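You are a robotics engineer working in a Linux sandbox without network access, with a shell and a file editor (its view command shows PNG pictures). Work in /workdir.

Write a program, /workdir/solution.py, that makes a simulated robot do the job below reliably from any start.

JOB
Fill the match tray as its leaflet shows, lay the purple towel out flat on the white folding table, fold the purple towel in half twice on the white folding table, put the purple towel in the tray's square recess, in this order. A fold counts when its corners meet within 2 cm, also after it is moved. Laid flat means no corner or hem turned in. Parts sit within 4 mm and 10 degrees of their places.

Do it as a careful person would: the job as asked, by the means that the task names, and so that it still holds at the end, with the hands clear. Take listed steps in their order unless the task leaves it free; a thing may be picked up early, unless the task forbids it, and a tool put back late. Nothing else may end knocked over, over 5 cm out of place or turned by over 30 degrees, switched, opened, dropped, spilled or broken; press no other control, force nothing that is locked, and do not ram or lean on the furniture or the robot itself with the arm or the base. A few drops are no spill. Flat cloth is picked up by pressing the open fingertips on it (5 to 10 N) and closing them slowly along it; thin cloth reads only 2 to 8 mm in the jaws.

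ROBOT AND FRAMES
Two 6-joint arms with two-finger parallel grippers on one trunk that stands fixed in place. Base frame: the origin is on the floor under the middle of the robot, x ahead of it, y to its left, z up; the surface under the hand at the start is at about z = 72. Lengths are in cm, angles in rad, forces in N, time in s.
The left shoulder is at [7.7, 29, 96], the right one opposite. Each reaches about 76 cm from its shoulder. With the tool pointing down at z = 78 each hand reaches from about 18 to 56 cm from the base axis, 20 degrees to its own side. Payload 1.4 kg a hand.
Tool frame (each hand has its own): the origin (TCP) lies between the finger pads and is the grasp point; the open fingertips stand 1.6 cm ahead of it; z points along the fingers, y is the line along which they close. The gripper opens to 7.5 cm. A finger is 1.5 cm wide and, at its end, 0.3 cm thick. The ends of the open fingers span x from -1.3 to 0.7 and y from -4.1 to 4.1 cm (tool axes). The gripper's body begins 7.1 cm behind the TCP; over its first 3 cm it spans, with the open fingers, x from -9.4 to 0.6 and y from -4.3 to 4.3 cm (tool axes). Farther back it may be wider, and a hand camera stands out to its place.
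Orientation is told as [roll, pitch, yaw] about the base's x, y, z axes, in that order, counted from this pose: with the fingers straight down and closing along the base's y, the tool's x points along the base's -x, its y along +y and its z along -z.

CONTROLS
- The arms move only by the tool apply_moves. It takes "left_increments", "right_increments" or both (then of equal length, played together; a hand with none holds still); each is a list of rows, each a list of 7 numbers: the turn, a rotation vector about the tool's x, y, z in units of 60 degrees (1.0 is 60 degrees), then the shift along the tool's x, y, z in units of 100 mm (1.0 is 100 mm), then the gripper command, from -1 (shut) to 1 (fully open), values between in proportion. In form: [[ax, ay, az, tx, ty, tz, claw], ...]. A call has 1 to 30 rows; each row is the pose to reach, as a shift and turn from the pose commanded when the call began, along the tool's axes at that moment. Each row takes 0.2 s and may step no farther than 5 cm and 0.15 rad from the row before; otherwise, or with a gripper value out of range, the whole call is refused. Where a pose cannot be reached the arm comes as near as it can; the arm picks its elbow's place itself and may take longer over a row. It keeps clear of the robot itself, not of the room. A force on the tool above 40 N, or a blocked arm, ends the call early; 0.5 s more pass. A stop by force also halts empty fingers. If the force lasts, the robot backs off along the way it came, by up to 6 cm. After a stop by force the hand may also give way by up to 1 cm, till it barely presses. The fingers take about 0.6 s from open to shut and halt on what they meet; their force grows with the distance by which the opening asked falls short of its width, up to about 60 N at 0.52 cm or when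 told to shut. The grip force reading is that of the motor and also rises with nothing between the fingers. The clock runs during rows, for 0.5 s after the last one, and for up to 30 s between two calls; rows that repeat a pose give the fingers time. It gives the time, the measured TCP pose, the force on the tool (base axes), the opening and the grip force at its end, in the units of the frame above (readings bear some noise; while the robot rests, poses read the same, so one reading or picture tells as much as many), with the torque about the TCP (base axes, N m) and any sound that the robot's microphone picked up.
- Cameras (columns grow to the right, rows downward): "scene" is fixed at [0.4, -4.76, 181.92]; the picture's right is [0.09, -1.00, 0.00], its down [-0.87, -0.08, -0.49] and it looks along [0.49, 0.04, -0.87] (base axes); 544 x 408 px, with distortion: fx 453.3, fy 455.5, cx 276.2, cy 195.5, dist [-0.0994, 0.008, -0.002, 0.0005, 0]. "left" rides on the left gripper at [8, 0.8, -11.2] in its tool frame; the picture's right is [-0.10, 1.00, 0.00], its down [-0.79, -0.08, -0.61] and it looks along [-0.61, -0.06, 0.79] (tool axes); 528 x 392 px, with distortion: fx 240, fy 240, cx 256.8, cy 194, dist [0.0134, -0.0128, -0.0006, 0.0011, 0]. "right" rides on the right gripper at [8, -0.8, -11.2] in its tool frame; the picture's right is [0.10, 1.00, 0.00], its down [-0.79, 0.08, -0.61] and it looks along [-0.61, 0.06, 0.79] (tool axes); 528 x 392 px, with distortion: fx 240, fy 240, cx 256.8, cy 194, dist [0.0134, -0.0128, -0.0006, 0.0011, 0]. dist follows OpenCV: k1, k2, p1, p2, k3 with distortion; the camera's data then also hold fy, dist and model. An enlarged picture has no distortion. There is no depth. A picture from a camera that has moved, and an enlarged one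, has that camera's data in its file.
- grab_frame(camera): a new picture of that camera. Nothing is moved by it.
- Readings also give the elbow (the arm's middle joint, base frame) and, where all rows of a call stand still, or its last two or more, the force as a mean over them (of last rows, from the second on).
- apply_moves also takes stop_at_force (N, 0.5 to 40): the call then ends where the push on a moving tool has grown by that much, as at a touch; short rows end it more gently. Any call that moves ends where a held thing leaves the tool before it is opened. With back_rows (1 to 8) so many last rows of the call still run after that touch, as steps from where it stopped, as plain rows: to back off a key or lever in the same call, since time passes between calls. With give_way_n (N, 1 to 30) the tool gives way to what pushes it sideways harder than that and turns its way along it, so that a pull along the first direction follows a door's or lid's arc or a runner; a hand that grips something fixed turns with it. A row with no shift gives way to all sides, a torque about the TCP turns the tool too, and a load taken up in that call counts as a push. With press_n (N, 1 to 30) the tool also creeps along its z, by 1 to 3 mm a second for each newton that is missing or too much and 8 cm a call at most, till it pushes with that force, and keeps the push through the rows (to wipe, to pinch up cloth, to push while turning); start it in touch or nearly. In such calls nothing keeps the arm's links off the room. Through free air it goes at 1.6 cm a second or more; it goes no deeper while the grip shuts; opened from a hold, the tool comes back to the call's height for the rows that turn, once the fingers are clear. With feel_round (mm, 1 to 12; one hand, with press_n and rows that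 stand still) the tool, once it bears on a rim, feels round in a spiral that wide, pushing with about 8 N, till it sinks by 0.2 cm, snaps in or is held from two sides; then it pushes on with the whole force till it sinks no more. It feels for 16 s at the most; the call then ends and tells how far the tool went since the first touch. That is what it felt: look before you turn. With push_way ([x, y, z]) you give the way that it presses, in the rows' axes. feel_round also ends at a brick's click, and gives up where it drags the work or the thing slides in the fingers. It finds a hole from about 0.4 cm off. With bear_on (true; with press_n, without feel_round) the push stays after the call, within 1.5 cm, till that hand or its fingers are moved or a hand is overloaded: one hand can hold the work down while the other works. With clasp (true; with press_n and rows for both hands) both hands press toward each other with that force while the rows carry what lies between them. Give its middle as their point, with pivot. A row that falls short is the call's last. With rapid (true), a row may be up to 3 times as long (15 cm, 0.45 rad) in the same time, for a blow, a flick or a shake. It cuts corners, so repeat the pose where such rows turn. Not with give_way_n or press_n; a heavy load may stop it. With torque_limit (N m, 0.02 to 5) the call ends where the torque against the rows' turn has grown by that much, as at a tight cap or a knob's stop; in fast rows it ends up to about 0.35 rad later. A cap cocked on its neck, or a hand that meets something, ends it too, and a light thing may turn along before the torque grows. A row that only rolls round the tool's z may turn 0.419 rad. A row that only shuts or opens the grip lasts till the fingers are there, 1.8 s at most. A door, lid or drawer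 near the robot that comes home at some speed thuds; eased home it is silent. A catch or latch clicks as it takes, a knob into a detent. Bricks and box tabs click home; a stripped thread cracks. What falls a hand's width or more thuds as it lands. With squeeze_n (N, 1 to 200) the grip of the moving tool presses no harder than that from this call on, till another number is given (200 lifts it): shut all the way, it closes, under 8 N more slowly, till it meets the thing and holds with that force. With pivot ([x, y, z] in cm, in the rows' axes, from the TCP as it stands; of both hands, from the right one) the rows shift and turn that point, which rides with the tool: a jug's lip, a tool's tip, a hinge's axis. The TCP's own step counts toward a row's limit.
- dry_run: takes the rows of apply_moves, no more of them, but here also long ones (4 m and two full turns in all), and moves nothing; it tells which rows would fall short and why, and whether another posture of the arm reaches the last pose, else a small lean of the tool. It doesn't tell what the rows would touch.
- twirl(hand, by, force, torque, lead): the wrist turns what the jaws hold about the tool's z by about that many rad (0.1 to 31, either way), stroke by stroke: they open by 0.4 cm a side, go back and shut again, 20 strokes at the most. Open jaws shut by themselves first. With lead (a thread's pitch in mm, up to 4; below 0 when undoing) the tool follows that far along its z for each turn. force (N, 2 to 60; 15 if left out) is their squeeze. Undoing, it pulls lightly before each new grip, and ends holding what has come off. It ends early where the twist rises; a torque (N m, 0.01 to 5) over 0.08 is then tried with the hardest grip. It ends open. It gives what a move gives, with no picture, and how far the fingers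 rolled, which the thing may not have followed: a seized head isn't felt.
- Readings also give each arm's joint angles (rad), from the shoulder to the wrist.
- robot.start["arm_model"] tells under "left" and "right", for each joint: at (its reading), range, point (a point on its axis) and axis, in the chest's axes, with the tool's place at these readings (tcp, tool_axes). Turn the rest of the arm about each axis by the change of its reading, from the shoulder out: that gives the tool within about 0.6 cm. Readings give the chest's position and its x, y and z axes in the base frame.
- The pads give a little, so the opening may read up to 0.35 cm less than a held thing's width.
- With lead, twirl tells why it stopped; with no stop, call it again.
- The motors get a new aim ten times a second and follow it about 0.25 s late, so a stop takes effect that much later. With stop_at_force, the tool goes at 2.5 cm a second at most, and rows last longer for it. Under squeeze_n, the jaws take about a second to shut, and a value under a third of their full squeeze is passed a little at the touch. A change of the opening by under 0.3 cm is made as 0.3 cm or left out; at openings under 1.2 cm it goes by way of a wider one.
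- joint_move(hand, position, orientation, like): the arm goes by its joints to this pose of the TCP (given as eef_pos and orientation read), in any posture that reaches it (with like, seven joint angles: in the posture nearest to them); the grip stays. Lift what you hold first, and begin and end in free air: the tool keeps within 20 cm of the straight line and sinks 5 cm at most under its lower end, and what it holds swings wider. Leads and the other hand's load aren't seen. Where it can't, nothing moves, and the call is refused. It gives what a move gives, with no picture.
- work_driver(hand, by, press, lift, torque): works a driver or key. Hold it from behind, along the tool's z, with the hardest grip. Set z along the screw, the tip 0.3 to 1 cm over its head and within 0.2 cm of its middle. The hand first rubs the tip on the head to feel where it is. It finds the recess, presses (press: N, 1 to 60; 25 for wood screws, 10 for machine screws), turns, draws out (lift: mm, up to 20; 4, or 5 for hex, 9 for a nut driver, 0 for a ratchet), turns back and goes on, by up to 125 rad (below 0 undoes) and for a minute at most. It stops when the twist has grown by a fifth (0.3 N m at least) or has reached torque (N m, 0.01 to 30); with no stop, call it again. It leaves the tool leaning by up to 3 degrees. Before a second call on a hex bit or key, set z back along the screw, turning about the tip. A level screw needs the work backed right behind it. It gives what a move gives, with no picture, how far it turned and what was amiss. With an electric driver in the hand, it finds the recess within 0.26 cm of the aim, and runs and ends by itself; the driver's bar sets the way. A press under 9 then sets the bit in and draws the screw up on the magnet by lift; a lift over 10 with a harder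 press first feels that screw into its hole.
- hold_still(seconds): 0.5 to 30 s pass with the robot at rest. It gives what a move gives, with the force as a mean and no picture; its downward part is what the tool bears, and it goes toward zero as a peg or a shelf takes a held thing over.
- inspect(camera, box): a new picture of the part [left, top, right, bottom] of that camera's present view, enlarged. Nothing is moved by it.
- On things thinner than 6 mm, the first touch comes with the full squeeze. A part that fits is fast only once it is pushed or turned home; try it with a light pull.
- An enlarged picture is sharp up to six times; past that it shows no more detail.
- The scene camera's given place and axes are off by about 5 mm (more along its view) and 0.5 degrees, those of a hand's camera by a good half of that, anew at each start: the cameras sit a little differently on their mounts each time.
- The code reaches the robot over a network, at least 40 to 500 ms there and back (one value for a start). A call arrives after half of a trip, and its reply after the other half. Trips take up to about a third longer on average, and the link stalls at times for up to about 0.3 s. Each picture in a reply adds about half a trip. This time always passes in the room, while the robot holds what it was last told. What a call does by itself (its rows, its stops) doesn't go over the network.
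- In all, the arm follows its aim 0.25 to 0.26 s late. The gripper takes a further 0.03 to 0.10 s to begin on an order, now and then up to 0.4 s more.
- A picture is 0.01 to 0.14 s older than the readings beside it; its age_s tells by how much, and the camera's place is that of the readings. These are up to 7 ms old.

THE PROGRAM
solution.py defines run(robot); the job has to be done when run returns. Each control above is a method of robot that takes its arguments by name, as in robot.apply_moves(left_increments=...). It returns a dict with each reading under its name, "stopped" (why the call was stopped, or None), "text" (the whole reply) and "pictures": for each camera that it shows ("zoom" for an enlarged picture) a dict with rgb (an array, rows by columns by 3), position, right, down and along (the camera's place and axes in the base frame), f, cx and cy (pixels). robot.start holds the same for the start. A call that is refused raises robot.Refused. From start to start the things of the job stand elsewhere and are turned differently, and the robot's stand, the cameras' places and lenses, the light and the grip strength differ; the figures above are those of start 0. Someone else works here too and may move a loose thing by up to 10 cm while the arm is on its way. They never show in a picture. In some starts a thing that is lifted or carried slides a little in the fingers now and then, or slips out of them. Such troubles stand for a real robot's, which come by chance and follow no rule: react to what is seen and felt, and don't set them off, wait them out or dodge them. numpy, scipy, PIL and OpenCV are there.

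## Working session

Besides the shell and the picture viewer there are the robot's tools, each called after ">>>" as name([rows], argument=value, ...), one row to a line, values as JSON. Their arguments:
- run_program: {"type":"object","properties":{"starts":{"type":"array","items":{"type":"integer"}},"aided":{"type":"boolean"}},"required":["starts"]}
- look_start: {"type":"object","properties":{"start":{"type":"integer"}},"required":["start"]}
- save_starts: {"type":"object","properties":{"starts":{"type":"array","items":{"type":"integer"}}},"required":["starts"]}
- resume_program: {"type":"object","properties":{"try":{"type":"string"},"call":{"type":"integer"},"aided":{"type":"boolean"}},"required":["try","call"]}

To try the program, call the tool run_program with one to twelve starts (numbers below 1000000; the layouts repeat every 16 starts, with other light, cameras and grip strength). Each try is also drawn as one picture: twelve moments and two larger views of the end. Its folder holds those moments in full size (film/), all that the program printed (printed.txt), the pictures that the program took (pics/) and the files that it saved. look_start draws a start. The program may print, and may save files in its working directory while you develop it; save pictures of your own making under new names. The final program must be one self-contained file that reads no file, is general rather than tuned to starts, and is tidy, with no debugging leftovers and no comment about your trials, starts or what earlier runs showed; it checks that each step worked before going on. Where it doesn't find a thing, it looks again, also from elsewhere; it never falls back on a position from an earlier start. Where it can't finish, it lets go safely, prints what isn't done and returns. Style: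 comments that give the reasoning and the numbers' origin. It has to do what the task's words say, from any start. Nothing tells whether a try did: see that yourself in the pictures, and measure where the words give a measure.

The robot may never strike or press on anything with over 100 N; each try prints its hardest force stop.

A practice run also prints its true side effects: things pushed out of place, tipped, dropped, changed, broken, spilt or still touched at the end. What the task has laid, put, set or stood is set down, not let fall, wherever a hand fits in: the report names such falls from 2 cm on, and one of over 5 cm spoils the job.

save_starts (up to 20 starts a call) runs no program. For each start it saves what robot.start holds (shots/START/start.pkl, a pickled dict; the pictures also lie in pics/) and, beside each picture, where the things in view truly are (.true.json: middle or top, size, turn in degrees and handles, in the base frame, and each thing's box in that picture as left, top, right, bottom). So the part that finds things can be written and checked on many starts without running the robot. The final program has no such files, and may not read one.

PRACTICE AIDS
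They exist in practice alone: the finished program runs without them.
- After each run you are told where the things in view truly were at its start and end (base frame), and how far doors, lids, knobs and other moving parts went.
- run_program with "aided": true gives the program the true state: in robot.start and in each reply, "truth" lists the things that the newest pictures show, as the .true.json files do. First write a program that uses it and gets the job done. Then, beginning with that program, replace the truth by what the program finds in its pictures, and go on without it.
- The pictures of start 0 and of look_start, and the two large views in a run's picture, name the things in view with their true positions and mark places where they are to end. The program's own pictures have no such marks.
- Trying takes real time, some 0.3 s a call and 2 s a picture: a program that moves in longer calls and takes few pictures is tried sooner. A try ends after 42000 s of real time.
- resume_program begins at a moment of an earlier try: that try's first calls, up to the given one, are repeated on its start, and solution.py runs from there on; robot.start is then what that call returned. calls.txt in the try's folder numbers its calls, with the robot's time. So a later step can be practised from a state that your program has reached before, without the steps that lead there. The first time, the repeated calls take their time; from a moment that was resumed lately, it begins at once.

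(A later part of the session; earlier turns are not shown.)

```bash
cd /workdir; cat src/30_tray.py src/40_parts.py
```

```text
# -------------------------------------------------------------------------------------------------- edge fitting

def search_edges(view, outline, reach, contrast):
    """Looks for a model's edges in a picture, up to reach (cm) across each of them.

    outline holds points, their tangents and the directions that lead out of the thing. contrast(inner, outer, deep)
    rates a step between two colours, given the pixels a little farther inside as well. Returns which points were
    found, their pixels and the edges' normals in the picture.
    """
    points, tangents, outward = outline
    pixels = view.project(points)
    normals = (view.project(points + 0.02 * tangents) - pixels)[:, ::-1] * [1, -1]
    normals *= np.sign(((view.project(points + 0.02 * outward) - pixels) * normals).sum(1, keepdims=True))
    normals /= np.maximum(np.linalg.norm(normals, axis=1, keepdims=True), 1e-9)
    span = max(reach * view.scale(points.mean(0)), 2.5)
    steps = np.linspace(-span, span, 2 * min(int(span * 3), 40) + 1)
    line = pixels[:, None] + normals[:, None] * steps[None, :, None]
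    half = normals[:, None] * max(0.8, span / 30)
    strength = contrast(sample(view.smooth, line - half), sample(view.smooth, line + half), line - 3 * half)
    strength *= view.shows(line) & (sample(view.hidden, line) == 0)
    best = np.clip(strength.argmax(1), 1, len(steps) - 2)
    a, b, c = (strength[np.arange(len(points)), best + k] for k in (-1, 0, 1))
    found = (b > 0.04) & (b >= np.maximum(a, c)) & (np.minimum(a, c) > 0) & (sample(view.hidden, pixels) == 0)
    shift = steps[best] + (steps[1] - steps[0]) * (c - a) / (2 * np.maximum(2 * b - a - c, 1e-6))
    return found, pixels + normals * shift[:, None], normals


def fit_edges(model, guess, spread, reaches, contrast):
    """Fits model(x) -> (view, outline) to the picture's edges; spread tells how far x may be from its guess.

    Returns x, and the share of the outline's points in sight that lie on an edge.
    """
    x = guess = np.array(guess, float)
    for reach in reaches:
        view, outline = model(x)
        found, pixels, normals = search_edges(view, outline, reach, contrast)
        scale = view.scale(outline[0].mean(0))
        grain = max(0.5, 0.015 * scale)     # how well one edge point is known, in pixels

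        def misfit(x):
            view, outline = model(x)
            return np.r_[((view.project(outline[0]) - pixels) * normals).sum(1)[found] / grain, (x - guess) / spread]

        def loss(z):
            # Edge points that are far off are outliers and lose their weight; the guess keeps its pull.
            k = np.r_[np.full(found.sum(), max(1.0, reach * scale / 6 / grain) ** 2), np.full(len(x), 1e6)]
            return np.array([k * np.log1p(z / k), 1 / (1 + z / k), np.zeros(len(z))])

        result = least_squares(misfit, x, loss=loss, x_scale=spread, max_nfev=12)
        x = result.x
    view, outline = model(x)
    pixels = view.project(outline[0])
    in_sight = (view.shows(pixels) & (sample(view.hidden, pixels) == 0)).sum()
    return x, (abs(result.fun[:-len(x)]) < 2.5).sum() / max(in_sight, 0.2 * len(pixels))


def ring(centre, radius, count):
    """The outline of a level circle."""
    outward = np.array([toward(2 * math.pi * (i + 0.5) / count) for i in range(count)])
    return np.array([centre + radius * outward, np.cross(UP, outward), outward])


def oblong(centre, half, step, yaw=0.0):
    """The outline of a level rectangle, without its very corners."""
    sides = []
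    for i in range(4):
        out, along = toward(yaw + i * math.pi / 2), toward(yaw + (i + 1) * math.pi / 2)
        length = half[1 - i % 2]
        shares = np.linspace(-1, 1, max(4, round(2 * length / step))) * (length - min(0.4, 0.25 * length))
        sides += [[centre + half[i % 2] * out + share * along, along, out] for share in shares]
    return np.array(sides).transpose(1, 0, 2)


# ----------------------------------------------------------------------------------------------------- the tray
# In the tray's own axes u runs along it toward the pockets and v to the left. The measures were taken from enlarged
# pictures. Each hole is (u, v, radius or half width, square or not), named after what the leaflet puts in it.

TRAY_HALF, TRAY_TOP, TRAY_FLOOR = (16.8, 10.6), TABLE + 1.8, TABLE + 0.4
RECESS_U, RECESS_HALF = -6.5, (9.5, 9.8)
HOLES = {'white ball': (6.8, 7.0, 2.2, False), 'red ball': (6.8, 0.0, 2.2, False),
         'yellow ball': (6.8, -7.0, 2.2, False), 'blue chalk': (13.8, 8.5, 1.3, True),
         'green chalk': (13.8, 4.1, 1.3, True), 'timer': (13.8, -0.2, 1.3, False), 'pick': (13.8, -4.1, 0.9, False),
         'shaper': (13.8, -8.3, 1.5, False)}


def tray_outline():
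    """All edges of the tray's top in its own axes, and which of them are the outer ones."""
    inner = [oblong(at((RECESS_U, 0), TRAY_TOP), RECESS_HALF, 0.7)]
    for u, v, size, square in HOLES.values():
        centre = at((u, v), TRAY_TOP)
        inner.append(oblong(centre, (size, size), 0.4) if square else ring(centre, size, 24))
    inner = np.concatenate(inner, 1) * np.array([1, 1, -1])[:, None, None]
    edges = np.concatenate([inner, oblong(at((0, 0), TRAY_TOP), TRAY_HALF, 0.7)], 1)
    return edges, np.arange(edges.shape[1]) >= inner.shape[1]


def woodiness(view):
    return view.tint(24, 13, 0.33, 0.16)


class Tray:
    EDGES, OUTER = tray_outline()

    def __init__(self, x, y, yaw):
        self.centre, self.yaw, self.axes = np.array([x, y, 0.0]), yaw, rot([0, 0, yaw])

    def point(self, u, v, z=TRAY_TOP):
        return self.centre + self.axes @ [u, v, z]

    def local(self, points):
        return (np.asarray(points) - self.centre) @ self.axes

    def corners(self):
        return np.array([self.point(i * TRAY_HALF[0], j * TRAY_HALF[1]) for i in (-1, 1) for j in (-1, 1)])

    @staticmethod
    def spot(view, near=None):
        """The tray's rough pose, by laying its pattern of wood and felt over the picture at every turn; or None."""
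        cell = 0.5
        chart = Chart(near.centre - 38, near.centre + 38, cell) if near else Chart((-10, -90), (110, 90), cell)
        seen = 1 - view.hidden.astype(np.float32)
        layers = [chart.draw(view, seen * layer, TRAY_TOP) for layer in (
            woodiness(view), view.tint(131, 24, 0.2, 0.1), ramp(view.hsv[..., 2], 0.5, 0.6) * (view.hsv[..., 1] < 0.15))]
        grid = Chart((-22, -22), (22.01, 22.01), cell).xy

        def match(yaw):
            u, v = np.moveaxis(grid @ rot([0, 0, yaw])[:2, :2], -1, 0)
            outside = np.maximum(abs(u) - TRAY_HALF[0], abs(v) - TRAY_HALF[1])
            felt = (abs(u - RECESS_U) < RECESS_HALF[0]) & (abs(v) < RECESS_HALF[1])
            for hole in HOLES.values():
                felt |= np.hypot(u - hole[0], v - hole[1]) < hole[2]
            body, rim = outside < 0, (outside > 0) & (outside < 2)
            wood = body & ~felt
            patterns = wood - 0.5 * felt - 0.5 * rim, 1.0 * felt - wood - 0.5 * rim, 0.3 * rim - body
            brown, green, white = (cv2.filter2D(layer, -1, np.float32(pattern) * cell ** 2, borderType=cv2.BORDER_CONSTANT)
                                   for layer, pattern in zip(layers, patterns))
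            # Green alone may be a shirt, so it counts only as far as there is wood with it.
            _, best, _, pixel = cv2.minMaxLoc(brown + np.minimum(green, 3 * brown) + white)
            return best, *chart.places(pixel), yaw

        best = max(map(match, near.yaw + np.arange(-5, 6) * 8 * DEG if near else np.arange(45) * 8 * DEG))
        best = max(map(match, best[3] + np.arange(-3, 4) * 1.5 * DEG))
        return Tray(*best[1:]) if best[0] > 150 else None      # the whole tray has 712 cm2

    def fit(self, view, turn, shift, reaches):
        """The view with its camera moved so that the tray, where it is taken to be, meets its edges in the picture.

        turn and shift tell how far the camera may be off. Also returns how much of the outline fits.
        """
        edges = self.EDGES @ self.axes.T
        edges[0] += self.centre
        # Where the tray's outer wall shows, its top edge is wood against wood.
        used = ~(self.OUTER & (((view.c - edges[0]) * edges[2]).sum(1) > -1))
        edges, outer, wood = edges[:, used], self.OUTER[used, None], woodiness(view)

        def contrast(inner, beyond, deep):
            # Wood is redder than felt and shadow, and far less blue than the table.
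            return np.where(outer, (beyond - inner)[..., 2], (inner - beyond)[..., 0]) * (sample(wood, deep) > 0.5)

        change, quality = fit_edges(lambda x: (view.moved(x), edges), np.zeros(6), np.repeat([turn, shift], 3),
                                    reaches, contrast)
        return view.moved(change), quality

    def as_seen(self, view, fitted):
        """Where the tray is if the camera is at view's place, given the view fitted to this tray."""
        turn = view.R @ fitted.R.T
        middle = view.c + turn @ (self.point(0, 0) - fitted.c)
        return Tray(middle[0], middle[1], heading(turn @ self.axes[:, 0]))


# -------------------------------------------------------------------------------------------------- calibration

APEX = np.array([0.68, 0.16, 1.53])     # the point of a fingertip that stands out in its hand's picture (y past the pad)
WIDE = (1.3, 0.9, 0.5, 0.3, 0.15)       # search reaches (cm) after a rough guess


def vantage(arm, target, yaw, tilt, distance, off_axis=17 * DEG):
    """The tool pose that shows a point from that far away; by default where the fingers leave the picture free."""
    R = attitude(yaw, tilt)
    return target - R @ (distance * np.array([-math.sin(off_axis), 0, math.cos(off_axis)]) + arm.eye), R


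def bare_table(view):
    """A chart of the table, and on it how far (cm) each place is from anything that is not plain, white table."""
    chart = Chart((10, -70), (75, 80), 0.5)
    bare = (view.hsv[..., 2] > 0.55) & (view.hsv[..., 1] < 0.2) & (view.hidden == 0)
    bare = np.pad(chart.draw(view, bare.astype(np.float32), TABLE) > 0.6, 1).astype(np.uint8)
    return chart, cv2.distanceTransform(bare, cv2.DIST_L2, 5)[1:-1, 1:-1] * chart.cell


def fingertips(rig, arm):
    """Where the two open fingertips are in their hand's picture; None unless both stand against something plain."""
    p, R, _ = arm.pose
    apexes = [APEX * [1, sign, 1] + [0, sign * arm.gap / 2, 0] for sign in (-1, 1)]
    view = arm.camera(np.zeros(3), np.eye(3), rig.look(arm, [p + R @ apex for apex in apexes], 1.6))
    value, pixels = view.hsv[..., 2], []
    grid = np.stack(np.meshgrid(*map(np.arange, view.size)), -1)
    for apex in apexes:
        expected, scale = view.project(apex), view.scale(apex)
        ahead = unit(view.project(apex + [0.05, 0, 0.1]) - expected)
        near = np.linalg.norm(grid - expected, axis=-1) < 1.4 * scale
        dark, bright = np.percentile(value[near], [4, 60])
        finger = (near & (value < (dark + bright) / 2)).astype(np.uint8)
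        contours = cv2.findContours(finger, cv2.RETR_EXTERNAL, cv2.CHAIN_APPROX_NONE)[0]
        if bright - dark < 0.2 or not contours:
            return None
        contour = max(contours, key=cv2.contourArea)[:, 0].astype(float)
        reach = contour @ ahead
        tip = contour[reach > reach.max() - 0.06 * scale].mean(0)
        tip += ahead * (reach.max() + 0.5 - tip @ ahead)
        # A true tip is alone in its surroundings, and 0.8 cm behind it the finger is still under 1 cm wide.
        around = np.linalg.norm(grid - tip, axis=-1) < 0.5 * scale
        if norm(tip - expected) > 1.1 * scale or not 0.06 < finger[around].mean() < 0.25:
            return None
        pixels.append(tip)
    return view, np.array(apexes), np.array(pixels)


def measure_fingertips(rig, arm, chart, room):
    """Holds the open fingers over the barest stretches of table until their tips have been measured."""
    options = []
    for turn, reach, tilt in itertools.product(range(-70, 71, 10), range(34, 66, 4), (0, 20)):
        target = at(SHOULDER[arm.side] + reach * toward(turn * DEG), TABLE)
        p, R = vantage(arm, target, turn * DEG, tilt * DEG, 29 + tilt / 2, 30 * DEG)
        if arm.slack(p, R) > 0.1 and p[0] > 27:
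            behind = [target + k * (8 + tilt / 8) * R[:, 1] for k in (-1, 1)]
            options.append((min(sample(room, chart.pixels(behind)).min(), 8) - 0.02 * reach, p, R))
    options.sort(key=lambda option: -option[0])
    for _, p, R in options[:12:3]:
        rig.go(arm, p, R, OPEN)
        tips = fingertips(rig, arm)
        if tips:
            return tips
    return None


def tray_postures(rig, arm, tray):
    """Safe tool poses that show the tray, near ones first, and as unlike each other as may be."""
    target = tray.point(2, 0)
    radial = heading(target - SHOULDER[arm.side])
    poses = []
    for distance in 29, 36, 44, 52, 60:
        for turn, tilt in itertools.product((0, -25, 25, -55, 55), (0, 12, 24, 36, 45)):
            p, R = vantage(arm, target, radial + turn * DEG, tilt * DEG, distance)
            if (85 < p[2] < 99 and arm.slack(p, R) > 0.12 and (p + R @ arm.eye)[2] > 93 and p[0] > 24
                    and tray.local(p)[0] < 12):
                poses.append((p, R))
        if len(poses) >= 10:
            break
    postures = np.array([solve(arm.side, *pose)[0] * [2, 2, 2, 1, 1, 0.6] for pose in poses])
    order = [0] if poses else []
    while len(order) < min(len(poses), 7):
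        order.append(int(np.linalg.norm(postures[:, None] - postures[order], axis=-1).min(1).argmax()))
    return [poses[i] for i in order]


def calibrate(rig):
    """Finds the joints' offsets, the three cameras' true places and the tray, all from pictures of the tray.

    The readings are off by up to 6 degrees, but nearly all of that is one constant for each joint.
    """
    left, right = rig.arms.values()
    tray = Tray.spot(rig.look())
    rig.park(left, right, clear=tray and tray.corners())
    overview = rig.look()
    tray = (Tray.spot(overview) or tray or search_with_hand(rig, right, Tray.spot)
            or search_with_hand(rig, left, Tray.spot))
    if tray is None:
        raise Trouble('the tray was not found')
    scene = rig.look(None, tray.corners(), 4.0)
    fitted, scene_quality = tray.fit(scene, 0.01, 0.7, WIDE)
    if scene_quality > 0.4:
        tray = tray.as_seen(scene, fitted)
    tips, sights = {}, []
    for arm in left, right:
        tips[arm] = measure_fingertips(rig, arm, *bare_table(overview))
        count = 0
        for p, R in tray_postures(rig, arm, tray):
            rig.go(arm, p, R)
            view = rig.look(arm, tray.corners(), 4.0)
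            rough = Tray.spot(view, tray)
            if rough:
                fitted, quality = rough.fit(view, 0.08, 2.0, WIDE)
                if quality > 0.5:
                    sights.append((arm, arm.read, rough.local(fitted.c), rough.axes.T @ fitted.R))
                    count += 1
            if count == 3:
                break
        if count < 2:
            raise Trouble(f'the {arm.side} camera could not measure the tray')
    tray = adjust(rig, tray, sights, tips)
    fitted, quality = tray.fit(scene, 0.01, 0.7, WIDE)
    if quality > 0.4:
        rig.scene.c, rig.scene.R = fitted.c, fitted.R
    return tray


def adjust(rig, tray, sights, tips):
    """Solves for the tray's pose and, for each arm, six joint offsets and its camera's shift and turn on the hand."""
    arms = list(rig.arms.values())
    first = np.array([*tray.centre[:2], tray.yaw] + [0.0] * 24)
    spread = np.array([0.9, 0.9, 0.009] + 2 * ([0.03] * 6 + [0.3] * 3 + [0.005] * 3))    # as the task describes them

    def unpack(x):
        return Tray(*x[:3]), {arm: (own[:6], arm.eye + own[6:9], rot(own[9:]) @ arm.eye_axes)
                              for arm, own in zip(arms, x[3:].reshape(2, 12))}

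    def misfit(x):
        tray, own = unpack(x)
        errors = [(x - first) / spread]
        for arm, read, place, axes in sights:
            offset, eye, eye_axes = own[arm]
            p, R = forward(arm.side, read + offset)
            seen = tray.axes @ axes @ eye_axes.T
            # The play in the joints leaves about 1.2 mm and 0.25 degrees unexplained.
            errors += [(tray.point(*place) - seen @ eye - p) / 0.12, rotvec(seen @ R.T) / 0.0045]
        for arm in arms:
            if tips[arm]:
                view, apexes, pixels = copy.copy(tips[arm][0]), *tips[arm][1:]
                view.c, view.R = own[arm][1:]
                errors.append((view.project(apexes) - pixels).ravel() / view.scale(apexes[0]) / 0.015)
        return np.concatenate(errors)

    tray, own = unpack(least_squares(misfit, first, x_scale=spread, loss='soft_l1', f_scale=2.0).x)
    for arm in arms:
        arm.offset, arm.eye, arm.eye_axes = own[arm]
    return tray


def search_with_hand(rig, arm, find):
    """Sweeps a hand's camera over the table until find(view) gives something."""
    result = None
    for turn in 0, 35, 70:
        yaw = (turn - 10) * DEG * (-1 if arm.side == 'left' else 1)
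        rig.go(arm, at(SHOULDER[arm.side] + 38 * toward(yaw), 97.0), attitude(yaw, 15 * DEG))
        result = find(rig.look(arm))
        if result:
            break
    return result


# ---------------------------------------------------------------------------------------------- seeing the parts
# In the leaflet's order. Each part has its half width, its height, its colour (hue, spread, least saturation) and the
# prisms that make its outline: half width, lower and upper end, and whether it bears that colour. The prisms were
# fitted to enlarged pictures, so they allow for the rounded rims.

BALL = 3.075
CHALK = [(1.10, 2.4, 2.68, True), (1.18, 0.03, 2.35, False)]
KINDS = {
    'white ball': (BALL, 2 * BALL, None, []),
    'red ball': (BALL, 2 * BALL, (2, 13, 0.5), []),
    'yellow ball': (BALL, 2 * BALL, (43, 12, 0.33), []),
    'blue chalk': (1.2, 2.7, (209, 18, 0.3), CHALK),
    'green chalk': (1.2, 2.7, (141, 20, 0.28), CHALK),
    'timer': (1.2, 5.0, (24, 10, 0.36), [(1.19, 4.5, 4.97, True), (1.19, 0.03, 0.5, True)]),
    'pick': (0.8, 4.2, (2, 13, 0.36), [(0.79, 3.0, 4.1, True), (0.78, 0.05, 2.9, False)]),
    'shaper': (1.4, 3.0, (43, 11, 0.36), [(1.39, 0.05, 2.92, True)]),
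}


def hull_mask(view, points, margin=0.0):
    """The part of a picture that a convex body with these points covers, with a margin in cm."""
    mask = np.zeros(view.rgb.shape[:2], np.uint8)
    if ((points - view.c) @ view.R[:, 2]).max() > 1:
        hull = cv2.convexHull(np.clip(view.project(points), -9000, 9000).round().astype(np.int32))
        cv2.fillConvexPoly(mask, hull, 1)
        if margin:
            cv2.polylines(mask, [hull], True, 1, int(min(2 * margin * view.scale(points.mean(0)), 200)) + 1)
    return mask


def hull_area(pixels):
    """The area and the middle of the convex hull of some pixels."""
    m = cv2.moments(cv2.convexHull(np.reshape(pixels, (-1, 2)).astype(np.float32)))
    return m['m00'], np.array([m['m10'], m['m01']]) / max(m['m00'], 1e-9)


class Part:
    """A part and what is known of it: its middle and its own axes (z is its upward axis), or None for both."""

    def __init__(self, name):
        self.name = name
        self.half, self.height, self.colour, self.prisms = KINDS[name]
        self.ball, self.square = not self.prisms, HOLES[name][3]
        self.centre = self.axes = None
        self.likeness, self.refuted = 0.0, []
        self.seated = False

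    def seat(self, tray):
        """Where its middle belongs. A ball rests on the rim of its hole, the rest on the tray's floor."""
        u, v, size, _ = HOLES[self.name]
        return tray.point(u, v, TRAY_TOP + math.sqrt(BALL ** 2 - size ** 2) if self.ball else TRAY_FLOOR + self.height / 2)

    def tint(self, view):
        if self.colour:
            return view.tint(*self.colour, 0.12)
        return (ramp(view.hsv[..., 1], 0.4, 0.32) * ramp(view.hsv[..., 2], 0.3, 0.4)).astype(np.float32)

    def outline(self, eye):
        """The outline in the part's own axes as seen from the point eye, and which of its points are coloured."""
        if self.ball:
            way, share = unit(eye), BALL / norm(eye)
            across = unit(np.cross(way, [0.1, 1.0, 0.2]))
            edges = ring(np.zeros(3), BALL * math.sqrt(1 - share ** 2), 48) @ np.array([across, np.cross(way, across), way])
            edges[0] += way * BALL * share
            return edges, np.ones(48, bool)
        pieces, coloured = [], []
        for half, low, high, tinted in self.prisms:
            low, high = low - self.height / 2, high - self.height / 2
            rim = oblong(np.zeros(3), (half, half), 0.25) if self.square else ring(np.zeros(3), half, 36)
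            near = ((eye - rim[0]) * rim[2]).sum(1) > 0
            # On the near side the outline follows the lower rim, on the far side the upper one.
            rim[0, :, 2] = np.where(near == (eye[2] > high), low, high)
            own = [rim if tinted else rim[:, near]]
            if self.square:
                sides = sorted((toward((i + 0.5) * math.pi / 2) for i in range(4)), key=lambda d: np.cross(eye, d)[2])
                sides, radius = sides[::3], half * math.sqrt(2) - 0.05
            else:
                spread = math.acos(min(1.0, half / max(norm(eye[:2]), 1e-6)))
                sides, radius = [toward(heading(eye) + k * spread) for k in (-1, 1)], half
            if norm(eye[:2]) > 3 * half:
                own += [np.array([[at(radius * side, z)], [UP], [side]])
                        for side in sides for z in np.arange(low + 0.2, high - 0.15, 0.2)]
            pieces += own
            coloured += [tinted] * sum(piece.shape[1] for piece in own)
        return np.concatenate(pieces, 1), np.array(coloured)

    def contour(self, view, centre, axes, coloured_only=False):
        """Points on its outline when it lies so."""
        edges, coloured = self.outline((view.c - centre) @ axes)
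        return centre + edges[0][coloured | (not coloured_only)] @ axes.T

    def fit(self, view, centre, axes, shift, turn, reaches):
        """Fits the outline to a picture, given how far the guess may be off in shift and turn (3 numbers each).

        Returns the middle, the axes and how much of the outline fits.
        """
        tint = self.tint(view)
        x = np.zeros(6)
        spread = np.maximum(np.r_[shift, turn], 1e-4)
        # The plain body is hard to tell from shadows, so it joins in only for the last, short search.
        for stage in reaches[:-1], reaches[-1:]:
            edges, coloured = self.outline((view.c - centre - x[:3]) @ rot(x[3:]) @ axes)
            if len(stage) > 1:
                edges, coloured = edges[:, coloured], coloured[coloured]

            def model(change):
                moved = edges @ (rot(change[3:]) @ axes).T
                moved[0] += centre + change[:3]
                return view, moved

            def contrast(inner, outer, deep):
                step = np.linalg.norm(inner - outer, axis=-1)
                if not self.colour:
                    return 3 * step * (sample(tint, deep) > 0.5)
                paler = np.linalg.norm(outer / (outer.sum(-1, keepdims=True) + 0.1)
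                                       - inner / (inner.sum(-1, keepdims=True) + 0.1), axis=-1)
                return np.where(coloured[:, None], (step + 2 * paler) / 3 * (sample(tint, deep) > 0.4), step)

            x, quality = fit_edges(model, x, spread, stage, contrast)
        return centre + x[:3], rot(x[3:]) @ axes, quality

    def sightings(self, view, blocked):
        """Where a picture may show the part standing on the table: a list of (likeness, middle, yaw)."""
        if not self.colour:
            return self.pale_sightings(view, blocked)
        mask = ((self.tint(view) > 0.5) & (blocked == 0)).astype(np.uint8)
        mask = cv2.morphologyEx(mask, cv2.MORPH_CLOSE, np.ones((3, 3), np.uint8))
        found = []
        for blob in cv2.findContours(mask, cv2.RETR_EXTERNAL, cv2.CHAIN_APPROX_NONE)[0]:
            area, middle = hull_area(blob)
            if area < 8 or view.rays(middle)[2] > -0.3:
                continue
            level = TABLE + self.height / 2
            centre, yaw = view.on_plane(middle, level), 0.0
            if self.square:
                top = view.on_plane(blob[:, 0], TABLE + self.height)[:, :2]
                yaw = cv2.minAreaRect(top.astype(np.float32))[2] * DEG
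            for _ in range(2):
                expected, own = hull_area(view.project(self.contour(view, centre, rot([0, 0, yaw]), True)))
                centre = centre + view.on_plane(middle, level) - view.on_plane(own, level)
            shape = hull_mask(view, self.contour(view, centre, rot([0, 0, yaw]), True))
            covered = cv2.fillConvexPoly(np.zeros_like(shape), cv2.convexHull(blob), 1)
            found.append(((shape & covered).sum() / max((shape | covered).sum(), 1), centre, yaw))
        return found

    def pale_sightings(self, view, blocked):
        """The white ball has no colour to go by, so every place is tried for a round, faint edge with white inside."""
        corners = view.on_plane([(0, 0), (view.size[0], 0), view.size, (0, view.size[1])], TABLE + BALL)
        chart = Chart(np.maximum(corners.min(0)[:2], (10, -75)), np.minimum(corners.max(0)[:2], (75, 75)), 0.3)
        centres = np.c_[chart.xy.reshape(-1, 2), np.full(chart.xy[..., 0].size, TABLE + BALL)]
        pale = self.tint(view) * (blocked == 0)
        centres = centres[sample(pale, view.project(centres)) > 0.5]
        if not len(centres):
            return []
        ways = (centres - view.c) / np.linalg.norm(centres - view.c, axis=1, keepdims=True)
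        across = np.cross(ways, view.R[:, 1])
        across /= np.linalg.norm(across, axis=1, keepdims=True)
        middle = view.project(centres)
        axes = [view.project(centres + BALL * d) - view.project(centres - BALL * d) for d in (across, np.cross(ways, across))]
        blur, logs = max(0.8, 0.12 * view.scale(np.median(centres, 0))), np.log(view.rgb + 0.1)
        detail = cv2.GaussianBlur(logs, (0, 0), blur) - cv2.GaussianBlur(logs, (0, 0), 3 * blur)    # no soft shadows
        gy, gx = np.gradient(detail, axis=(0, 1))
        # The edge's direction at twice its angle, so that it is the same for a light ball and a dark one.
        grain = np.dstack([(gx * gx - gy * gy).sum(-1), (2 * gx * gy).sum(-1)])
        grain /= (gx * gx + gy * gy).sum(-1, keepdims=True) + np.float32(0.003 / blur) ** 2
        score, inside = np.zeros(len(centres)), np.zeros(len(centres))
        for angle in np.arange(32) * math.pi / 16:
            spoke = (axes[0] * math.cos(angle) + axes[1] * math.sin(angle)) / 2
            tx, ty = (axes[1] * math.cos(angle) - axes[0] * math.sin(angle)).T
            a, b = sample(grain, middle + spoke).T
            agreement = (a * (ty * ty - tx * tx) - 2 * b * tx * ty) / (tx * tx + ty * ty)
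            score += agreement * abs(agreement) / 32
            inside += (sample(pale, middle + 0.7 * spoke) + sample(pale, middle + 0.25 * spoke)) / 64
        score *= ramp(inside, 0.6, 0.9)
        found = []
        for _ in range(3):
            best, place = score.max(), centres[score.argmax()]
            score[np.linalg.norm(centres - place, axis=1) < BALL] = 0
            if best > 0.3:
                centre, _, quality = self.fit(view, place, np.eye(3), [0.5, 0.5, 0.3], [0, 0, 0], (0.5, 0.3, 0.15))
                found.append(((best + quality) / 2, centre, 0.0))
        return found
```

```bash
cd /workdir; cat src/50_fill.py
```

```text
# ------------------------------------------------------------------------------------- what stands on the table

SHELF = np.array([[-8.0, -45.0, 81.8], [16.0, 45.0, 88.3]])     # the robot's own shelf, measured in side views
LEAFLET = 28.0      # the leaflet's foot lies this far along the tray from its middle, and it leans away from there


def purple(view):
    return view.tint(282, 30, 0.17, 0.1)


def gripper_points(arm, opening):
    """Points all over the outside of the fingers, the gripper's body, the wrist and the camera, in the tool's axes."""
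    points = []
    for z in np.arange(TIP, FINGER[-1, 0], -0.75):
        low, high, thick = (np.interp(-z, -FINGER[:, 0], FINGER[:, i]) for i in (1, 2, 3))
        points += [(x, sign * (opening / 2 + y), z) for x in np.linspace(low, high, 2 + int((high - low) / 1.5))
                   for y in (0, thick) for sign in (-1, 1)]
    points += itertools.product(np.linspace(-9.4, 0.7, 5), np.linspace(-5, 5, 5), (-6.5, -9.0))
    points += [(-4.4 + 3.6 * d[0], 3.6 * d[1], z) for d in ring(np.zeros(3), 1, 8)[0] for z in (-12, -16, -20)]
    points += [(x, 0, -11.8) for x in (1, 3, 5)]
    points += itertools.product((7.2, 10.4), np.sign(arm.eye[1]) * 0.8 + np.array([-1.6, 1.6]), (-10.5, -13.7))
    return np.array(points)


def outside_box(points, low, high):
    return np.linalg.norm(np.maximum(np.maximum(low - points, points - high), 0), axis=-1)


class Table:
    """The tray, the parts and the towel, as last seen."""

    def __init__(self, rig, tray):
        self.rig, self.tray, self.first_tray = rig, tray, tray
        self.parts = [Part(name) for name in KINDS]
        self.towel = np.zeros((0, 2))
        self.chart = self.room = None

    def holds(self, place):
        """Whether a place is in front of the robot and of the leaflet, and within either arm's reach."""
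        return (place[0] > 12 and self.first_tray.local(place)[0] < LEAFLET
                and min(norm((place - shoulder)[:2]) for shoulder in SHOULDER.values()) < 72)

    def covered(self, view, parts, margin=0.25):
        """Where the robot or one of these parts covers a picture."""
        mask = view.hidden.copy()
        for part in parts:
            if part.centre is not None:
                mask |= hull_mask(view, part.contour(view, part.centre, part.axes), margin)
        return mask

    def note(self, view):
        """Takes in where a picture shows the parts that are not in the tray yet."""
        corners = self.tray.corners()
        tray = hull_mask(view, np.r_[corners, corners - 1.8 * UP], 0.7)
        for part in sorted(self.parts, key=lambda part: not (part.ball and part.colour)):
            if part.seated:
                continue
            # A sliver of a ball has the colour of the pick or the shaper; wood and felt have those of three parts.
            others = [other for other in self.parts if other is not part and (other.seated or other.ball and other.colour)]
            blocked = self.covered(view, others, 0.5)
            if part.name in ('green chalk', 'timer', 'shaper'):
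                blocked |= tray
            for likeness, centre, yaw in sorted(part.sightings(view, blocked), key=lambda seen: -seen[0]):
                if likeness > 0.45 and self.holds(centre) and all(norm(centre - no) > 1.5 for no in part.refuted):
                    same = part.centre is not None and norm(centre - part.centre) < 3
                    if likeness > min(part.likeness - 0.1 * same, 0.7):
                        part.centre, part.axes, part.likeness = centre, rot([0, 0, yaw]), likeness
                    break

    def overview(self):
        """Parks the arms and takes in the table from the scene camera, with the towel and the bare ground."""
        rig = self.rig
        area = np.array([self.tray.point(u, v, TABLE) for u in (-20, LEAFLET) for v in (10, 52)])
        rig.park(*rig.arms.values(), clear=area)
        whole = rig.look()
        self.chart, self.room = bare_table(whole)
        self.towel = self.chart.xy[::3, ::3][self.chart.draw(whole, purple(whole), TABLE + 1.5)[::3, ::3] > 0.5]
        self.note(rig.look(None, area, 2.0))
        return whole

    def search(self, wanted):
        """Looks from one place after another until all the wanted parts have been seen clearly."""
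        def found():
            return all(part.likeness > 0.6 for part in wanted)

        whole = self.overview()
        if not found():
            self.note(whole)
        for u, v in (-9, 25), (10, 25), (-9, 43), (12, 43), (-5, 0), (10, 0), (0, 62):
            target = self.tray.point(u, v, TABLE)
            for arm in sorted(self.rig.arms.values(), key=lambda arm: norm(target - SHOULDER[arm.side])):
                poses = [vantage(arm, target, heading(target - SHOULDER[arm.side]) + turn * DEG, tilt * DEG, 34)
                         for turn in (0, 30, -30) for tilt in (5, 15, 25, 35)]
                poses = [(p, R) for p, R in poses if arm.slack(p, R) > 0.1 and p[0] > 22 and (p + R @ arm.eye)[2] > 94]
                if poses and not found():
                    self.rig.go(arm, *poses[0])
                    self.note(self.rig.look(arm))

    def clearance(self, points, skip=None, ground=True):
        """How near some points come to the parts (but skip), the shelf, the leaflet and, with ground, tray and table."""
        u, v, z = self.first_tray.local(points).T
        gaps = [outside_box(points, *SHELF), np.maximum(LEAFLET + 0.6 * (z - TABLE) - u, abs(v - 10) - 24)]
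        if ground:
            half = np.array([*TRAY_HALF, 0])
            gaps += [z - TABLE - 0.3, outside_box(self.tray.local(points), -half, half + TRAY_TOP * UP)]
        for part in self.parts:
            if part is not skip and part.centre is not None:
                own = (points - part.centre) @ part.axes
                if part.ball:
                    gaps.append(np.linalg.norm(own, axis=1) - BALL)
                else:
                    beside = np.hypot(own[:, 0], own[:, 1]) - part.half * (1.3 if part.square else 1)
                    gaps.append(np.hypot(np.maximum(beside, 0), np.maximum(abs(own[:, 2]) - part.height / 2, 0)))
        return min(gap.min() for gap in gaps)

    def measure_tray(self, view, carried=(), reaches=(0.6, 0.35, 0.2, 0.12)):
        """Fits the tray in a hand's picture, leaving out what the parts hide. Returns the fitted view, or None."""
        view = copy.copy(view)
        view.hidden = self.covered(view, [part for part in self.parts if part.seated] + list(carried), 0.35)
        fitted, quality = self.tray.fit(view, 0.006, 0.4, reaches)
        return fitted if quality > 0.45 else None

    def update_tray(self, arm, carried=()):
        """Finds the tray again from above, also if it has been moved; the parts in it go along."""
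        for attempt in range(3):
            view = self.rig.look(arm)
            fitted = self.measure_tray(view, carried, (1.0, 0.6, 0.35, 0.2))
            tray = self.tray.as_seen(view, fitted) if fitted else Tray.spot(self.rig.look() if attempt else view, self.tray)
            if tray:
                self.tray = tray
                for part in self.parts:
                    if part.seated:
                        part.centre, part.axes = part.seat(tray), tray.axes
            if fitted:
                return
        raise Trouble('the tray could not be found again')


# ---------------------------------------------------------------------------------------------- filling the tray

TILTS = (-38, -30, -20, -10, 0, 8, 15, 22, 28, 34)    # degrees
SQUEEZE = 30.0      # N; some ten times a ball's weight, and gentle enough for the chalk's card box


def width_in(part, axes, R):
    """How wide a part is between the jaws."""
    return 2 * part.half * (abs(R[:, 1] @ axes[:, :2]).sum() if part.square else 1)


def jaws_for(part, axes, R):
    """The opening that takes a part in with 8 mm to spare on each side."""
    return min(OPEN, width_in(part, axes, R) + 1.6)


def hand_for(part, centre, R):
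    """Where the TCP must be to hold an upright part or a ball with its middle there."""
    if part.ball:
        return centre - R @ [-0.3, 0, 0.5]
    # The fingertips take the top 1.2 to 2.2 cm only, so that they stay above the tray when the part is down in it.
    depth = min(part.height - 2.05, 1.6)
    return centre + (part.height / 2 - depth) * UP - R @ [0, 0, 1.2]


def hover_for(part, R):
    """The step from a grasp up to where the hand waits and looks, with the fingertips 2 cm over the part."""
    return (6.5 if part.ball else 4.0) * way_up(R)


def attitudes(part, centre, axes, askew):
    """The hand's axes that could hold a part, as (extra cost, tilt, axes). With askew, chalk is taken by its edges too."""
    for turn, tilt in itertools.product(range(0, 360, 15), TILTS):
        R = attitude(heading(axes[:, 0]) + turn * DEG, tilt * DEG)
        if not part.square or turn % 90 == 0:
            yield 0.0, tilt, R
        elif askew:
            yield 1.5, tilt, R
        if part.ball and centre[0] < 26 and tilt in (0, 15):
            yield 0.3, tilt, rot([0, 25 * DEG, 0]) @ R     # a ball near the shelf is also taken with the hand leaning out


def stances(table, arm, part, centre, axes, seating=False, askew=False):
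    """The ways in which an arm can hold a part at a place, as (cost, tilt, axes of the hand), the best first."""
    radial, result, shapes = heading(centre - SHOULDER[arm.side]), [], {}
    for cost, tilt, R in attitudes(part, centre, axes, askew):
        p, hover = hand_for(part, centre, R), hover_for(part, R)
        slack = min(arm.slack(p, R), arm.slack(p + hover, R))
        if slack < 0.04:
            continue
        opening = round(jaws_for(part, axes, R) - 0.7 * seating, 1)
        if opening not in shapes:
            shapes[opening] = gripper_points(arm, opening)
        body = p + shapes[opening] @ R.T
        room = min(table.clearance(body, part, not seating), table.clearance(np.r_[body + hover / 2, body + hover], part))
        if room < 0.25:
            continue
        sight = np.linspace(centre, p + R @ arm.eye + (0 if seating else hover), 12)[2:]
        towel = np.linalg.norm(table.towel[:, None] - body[shapes[opening][:, 2] > 0, :2], axis=-1).min(initial=9)
        result.append((cost + 0.035 * abs(tilt - 13) + 0.25 * abs(wrap(heading(-R[:, 0]) - radial))
                       + 4 * max(0, 0.3 - slack) + 2 * max(0, 1.1 - room) + 0.4 * max(0, 2.5 - towel)
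                       + 0.6 * max(0, 1.3 - table.clearance(sight, part, False)), tilt, R))
    return sorted(result, key=lambda stance: stance[0])


def best_move(table, part, start, goal, seating):
    """The cheapest way to carry a part from start to goal, each (middle, axes).

    An upright part must keep its lean in the jaws, so the hand needs the same tilt at both ends.
    Returns (cost, arm, axes of the hand at the start, axes of the hand at the goal), or None.
    """
    options = []
    for arm in table.rig.arms.values():
        puts = stances(table, arm, part, *goal, seating)
        takes = stances(table, arm, part, *start, askew=not seating) if puts else []
        for tilt in TILTS:
            take = next((stance for stance in takes if stance[1] == tilt), None)
            put = next((stance for stance in puts if part.ball or stance[1] == tilt), None)
            if take and put:
                options.append((take[0] + put[0], arm, take[2], put[2]))
    return min(options, key=lambda option: option[0], default=None)


def plan(table, part):
    """How to take a part to its seat, or else to a free place from which that can be done.

    Returns (cost, arm, axes of the hand at the start, axes of the hand at the goal, the free place or None), or None.
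    """
    start, seat = (part.centre, part.axes), (part.seat(table.tray), table.tray.axes)
    direct = best_move(table, part, start, seat, True)
    options = [(*direct, None)] if direct else []
    if direct and (direct[0] < 3.5 or part.ball):
        return options[0]
    places = [at(xy, TABLE + part.height / 2) for xy in table.chart.xy[::6, ::6][table.room[::6, ::6] > 3.5]]
    places = [place for place in places if table.holds(place) and place[0] > 27 and table.tray.local(place)[1] > 15
              and table.clearance(place[None], part, False) > 5]
    places.sort(key=lambda place: max(norm(place - seat[0]), norm(place - part.centre)) + place[0] / 2)
    for place in places[:24:4]:
        goal = place, rot([0, 0, heading(place - SHOULDER['right'])])
        first = best_move(table, part, start, goal, False)
        onward = first and best_move(table, part, goal, seat, True)
        if onward:
            options.append((first[0] + onward[0] + 1, *first[1:], place))
        if len(options) >= 3:
            break
    return min(options, key=lambda option: option[0], default=None)


def close_look(table, arm, part):
    """Measures a part from the hand that hovers over it. Returns whether it is where it was expected."""
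    expected = part.centre
    part.likeness = min(part.likeness, 0.5)
    table.note(table.rig.look(arm))
    if norm(part.centre - expected) > 2.5:
        return False
    view = table.rig.look(arm, [part.centre], part.height / 2 + 2.0)
    on_rest = 0.5 if part.ball else 0.12    # a ball may lie 7 mm higher, on its rest
    centre, axes, quality = part.fit(view, part.centre, part.axes, [1, 1, on_rest], [0, 0, 0.3 * part.square],
                                     (0.9, 0.5, 0.25, 0.12))
    if quality < 0.45:
        part.refuted.append(expected)
        part.centre, part.likeness = None, 0.0
        return False
    part.centre, part.axes, part.likeness = centre, axes, 0.9
    return True


def in_hand(arm, part, view, hold, slide=0.15):
    """Where a held part sits in the tool's axes now, given where it sat before; None if it isn't seen there."""
    local = arm.camera(np.zeros(3), np.eye(3), view)
    for shift, swivel, reaches in (slide, 0.02, (0.35, 0.2, 0.1)), (0.6, 0.2, (1.0, 0.6, 0.3, 0.1)):
        centre, axes, quality = part.fit(local, *hold, [shift, 0.05, shift], [0.02, swivel, 0.04 * part.square], reaches)
        if quality > 0.5:
            return centre, axes
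    return None


def take_part(table, arm, part, R):
    """Picks a part up. Returns its pose in the tool's axes, or None if it has to be looked for again."""
    rig, hover, opening, before = table.rig, hover_for(part, R), jaws_for(part, part.axes, R), part.axes
    if rig.go(arm, hand_for(part, part.centre, R) + hover, R, opening) or not close_look(table, arm, part):
        return None
    if part.square:
        turn = wrap(heading(part.axes[:, 0]) - heading(before[:, 0]), math.pi / 2)
        if abs(turn) > 12 * DEG:
            return None
        R = rot([0, 0, turn]) @ R
    p = hand_for(part, part.centre, R)
    if rig.move({arm: arm.path((p + 0.7 * hover, R), (p, R), step=1.3, rows=2)}):
        return None
    rig.settle(arm, p, R)
    p, R, _ = arm.pose
    hold = (part.centre - p) @ R * [1, 0, 1], R.T @ part.axes
    rig.grip({arm: 0.0}, 2, squeeze_n=SQUEEZE)
    if not holding(arm, part) or rig.move({arm: arm.path((p + 0.4 * hover, R), step=1.0)}) or not holding(arm, part):
        let_go(rig, arm, opening, hover)
        return None
    return hold


def holding(arm, part):
    """Whether the jaws are as far apart as the part is wide; the pads give by up to 3.5 mm."""
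    return 2 * part.half - 0.5 < arm.gap < 2 * part.half * (1.42 if part.square else 1) + 0.3


def let_go(rig, arm, opening, step):
    rig.grip({arm: opening})
    p, R, _ = arm.pose
    rig.move({arm: arm.path((arm.within_reach(p + step, R), R), step=1.6)})
    rig.renew(arm)


def upright(part, hold, R, axes):
    """The tool's axes, turned a little so that the held part stands upright and, if square, square to these axes."""
    if part.ball:
        return R
    R = rot(np.cross(R @ hold[1][:, 2], UP)) @ R
    if part.square:
        R = rot([0, 0, wrap(heading(axes[:, 0]) - heading(R @ hold[1][:, 0]), math.pi / 2)]) @ R
    return R


def aim(table, arm, part, hold):
    """One enlarged picture of the held part and the tray around its seat.

    Returns the part's pose in the tool's axes and the seat's place and axes as this hand sees them, or None.
    """
    seat = part.seat(table.tray)
    p, R, _ = arm.pose
    view = table.rig.look(arm, [seat - part.height / 2 * UP, p + R @ hold[0]], 5.0)
    hold = in_hand(arm, part, view, hold)
    if hold is None:
        return None
    part.centre, part.axes = p + R @ hold[0], R @ hold[1]
    fitted = table.measure_tray(view, [part])
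    if fitted is None:
        return None
    turn = view.R @ fitted.R.T
    return hold, view.c + turn @ (seat - fitted.c), turn @ table.tray.axes


def seat_part(table, arm, part, hold, R):
    """Sets a held part into its hole and lets go. Returns None when done, else why not (the part is still held)."""
    rig = table.rig
    seat, axes = part.seat(table.tray), table.tray.axes
    # A pocket is 1.4 cm deep and only 1 mm wider than its part on each side, so the part is lined up just over the
    # rim, by pictures that show both. A ball has 2 cm of room in its hole and centres itself.
    rim = 0.0 if part.ball else TRAY_TOP - TRAY_FLOOR
    for i, height in enumerate((2.0,) if part.ball else (2.0, 0.6, 0.4, 0.4, 0.4, 0.4)):
        R = upright(part, hold, R, axes)
        p = seat + (rim + height) * UP - R @ hold[0]
        if rig.move({arm: arm.path((p, R), step=2.0 if i == 0 else 0.6, rows=2)}):
            return 'stopped'
        seen = aim(table, arm, part, hold)
        if seen is None:
            return 'not seen'
        hold, seat, axes = seen
        if i and norm((part.centre - seat)[:2]) < 0.05 + 0.015 * i:
            break
    R = arm.pose[1]
    p = seat + (0.1 if part.ball else 0.25) * UP - R @ hold[0]
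    rig.move({arm: arm.path((p, R), step=0.4)}, touching=True)
    if arm.pose[0][2] > p[2] + 0.55 and not part.ball:
        rig.move({arm: [arm.pose] * 5}, touching=True, press_n=6, feel_round=4, push_way=(-UP @ R).tolist())
        if arm.pose[0][2] > p[2] + 0.55:
            return 'blocked'
    let_go(rig, arm, min(OPEN, arm.gap + 1.0), 1.2 * hover_for(part, R))
    return None


def check_seated(table, arm, part):
    """Looks at a part from the hand above it: it is seated if its outline fits within 3.5 mm of its place."""
    seat = part.seat(table.tray)
    part.centre, part.axes = seat, table.tray.axes
    view = table.rig.look(arm, [seat], 6.0)
    fitted = table.measure_tray(view, [part])
    centre, axes, quality = part.fit(copy.copy(view) if fitted is None else with_camera(view, fitted), seat, part.axes,
                                     [0.5, 0.5, 0.05], [0, 0, 0.1 * part.square], (0.5, 0.3, 0.15))
    part.seated = quality > 0.35 and norm((centre - seat)[:2]) < 0.35
    return part.seated


def with_camera(view, other):
    view = copy.copy(view)
    view.c, view.R = other.c, other.R
    return view


def set_down(table, arm, part, hold, centre, R):
    """Stands a held part on the table."""
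    rig = table.rig
    R = upright(part, hold, R, R @ hold[1])
    p = centre - R @ hold[0]
    rig.go(arm, p + 2 * UP, R)
    rig.move({arm: arm.path((p - 0.1 * UP, R), step=0.5)}, touching=True)
    part.centre, part.axes = arm.pose[0] + arm.pose[1] @ hold[0], rot([0, 0, heading(R @ hold[1][:, 0])])
    let_go(rig, arm, min(OPEN, arm.gap + 1.4), hover_for(part, R))


def fetch(table, part):
    """One attempt to bring a part nearer to its seat."""
    rig = table.rig
    if part.centre is None:
        table.search([part])
        if part.centre is None:
            part.refuted.clear()
            return
    move = plan(table, part)
    if move is None:
        raise Trouble(f'no arm can carry the {part.name} to its place')
    _, arm, R_take, R_put, place = move
    hold = take_part(table, arm, part, R_take)
    if hold is None:
        return
    if place is not None:
        set_down(table, arm, part, hold, place, R_put)
        return
    origin = part.centre
    for _ in range(3):
        rig.go(arm, arm.within_reach(at(hand_for(part, part.seat(table.tray), R_put), 85.0), R_put), R_put)
        if not holding(arm, part):
            part.centre, part.likeness = None, 0.0
            return
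        p, R, _ = arm.pose
        part.centre, part.axes = p + R @ hold[0], R @ hold[1]
        table.update_tray(arm, [part])
        if seat_part(table, arm, part, hold, R_put) is None:
            if not check_seated(table, arm, part):
                part.centre, part.likeness = None, 0.0
            return
    set_down(table, arm, part, hold, origin, R_take)


def fill_tray(table):
    table.search(table.parts)
    for part in table.parts:
        for _ in range(7):
            if not part.seated:
                fetch(table, part)
        if not part.seated:
            raise Trouble(f'the {part.name} is not in its place')
```

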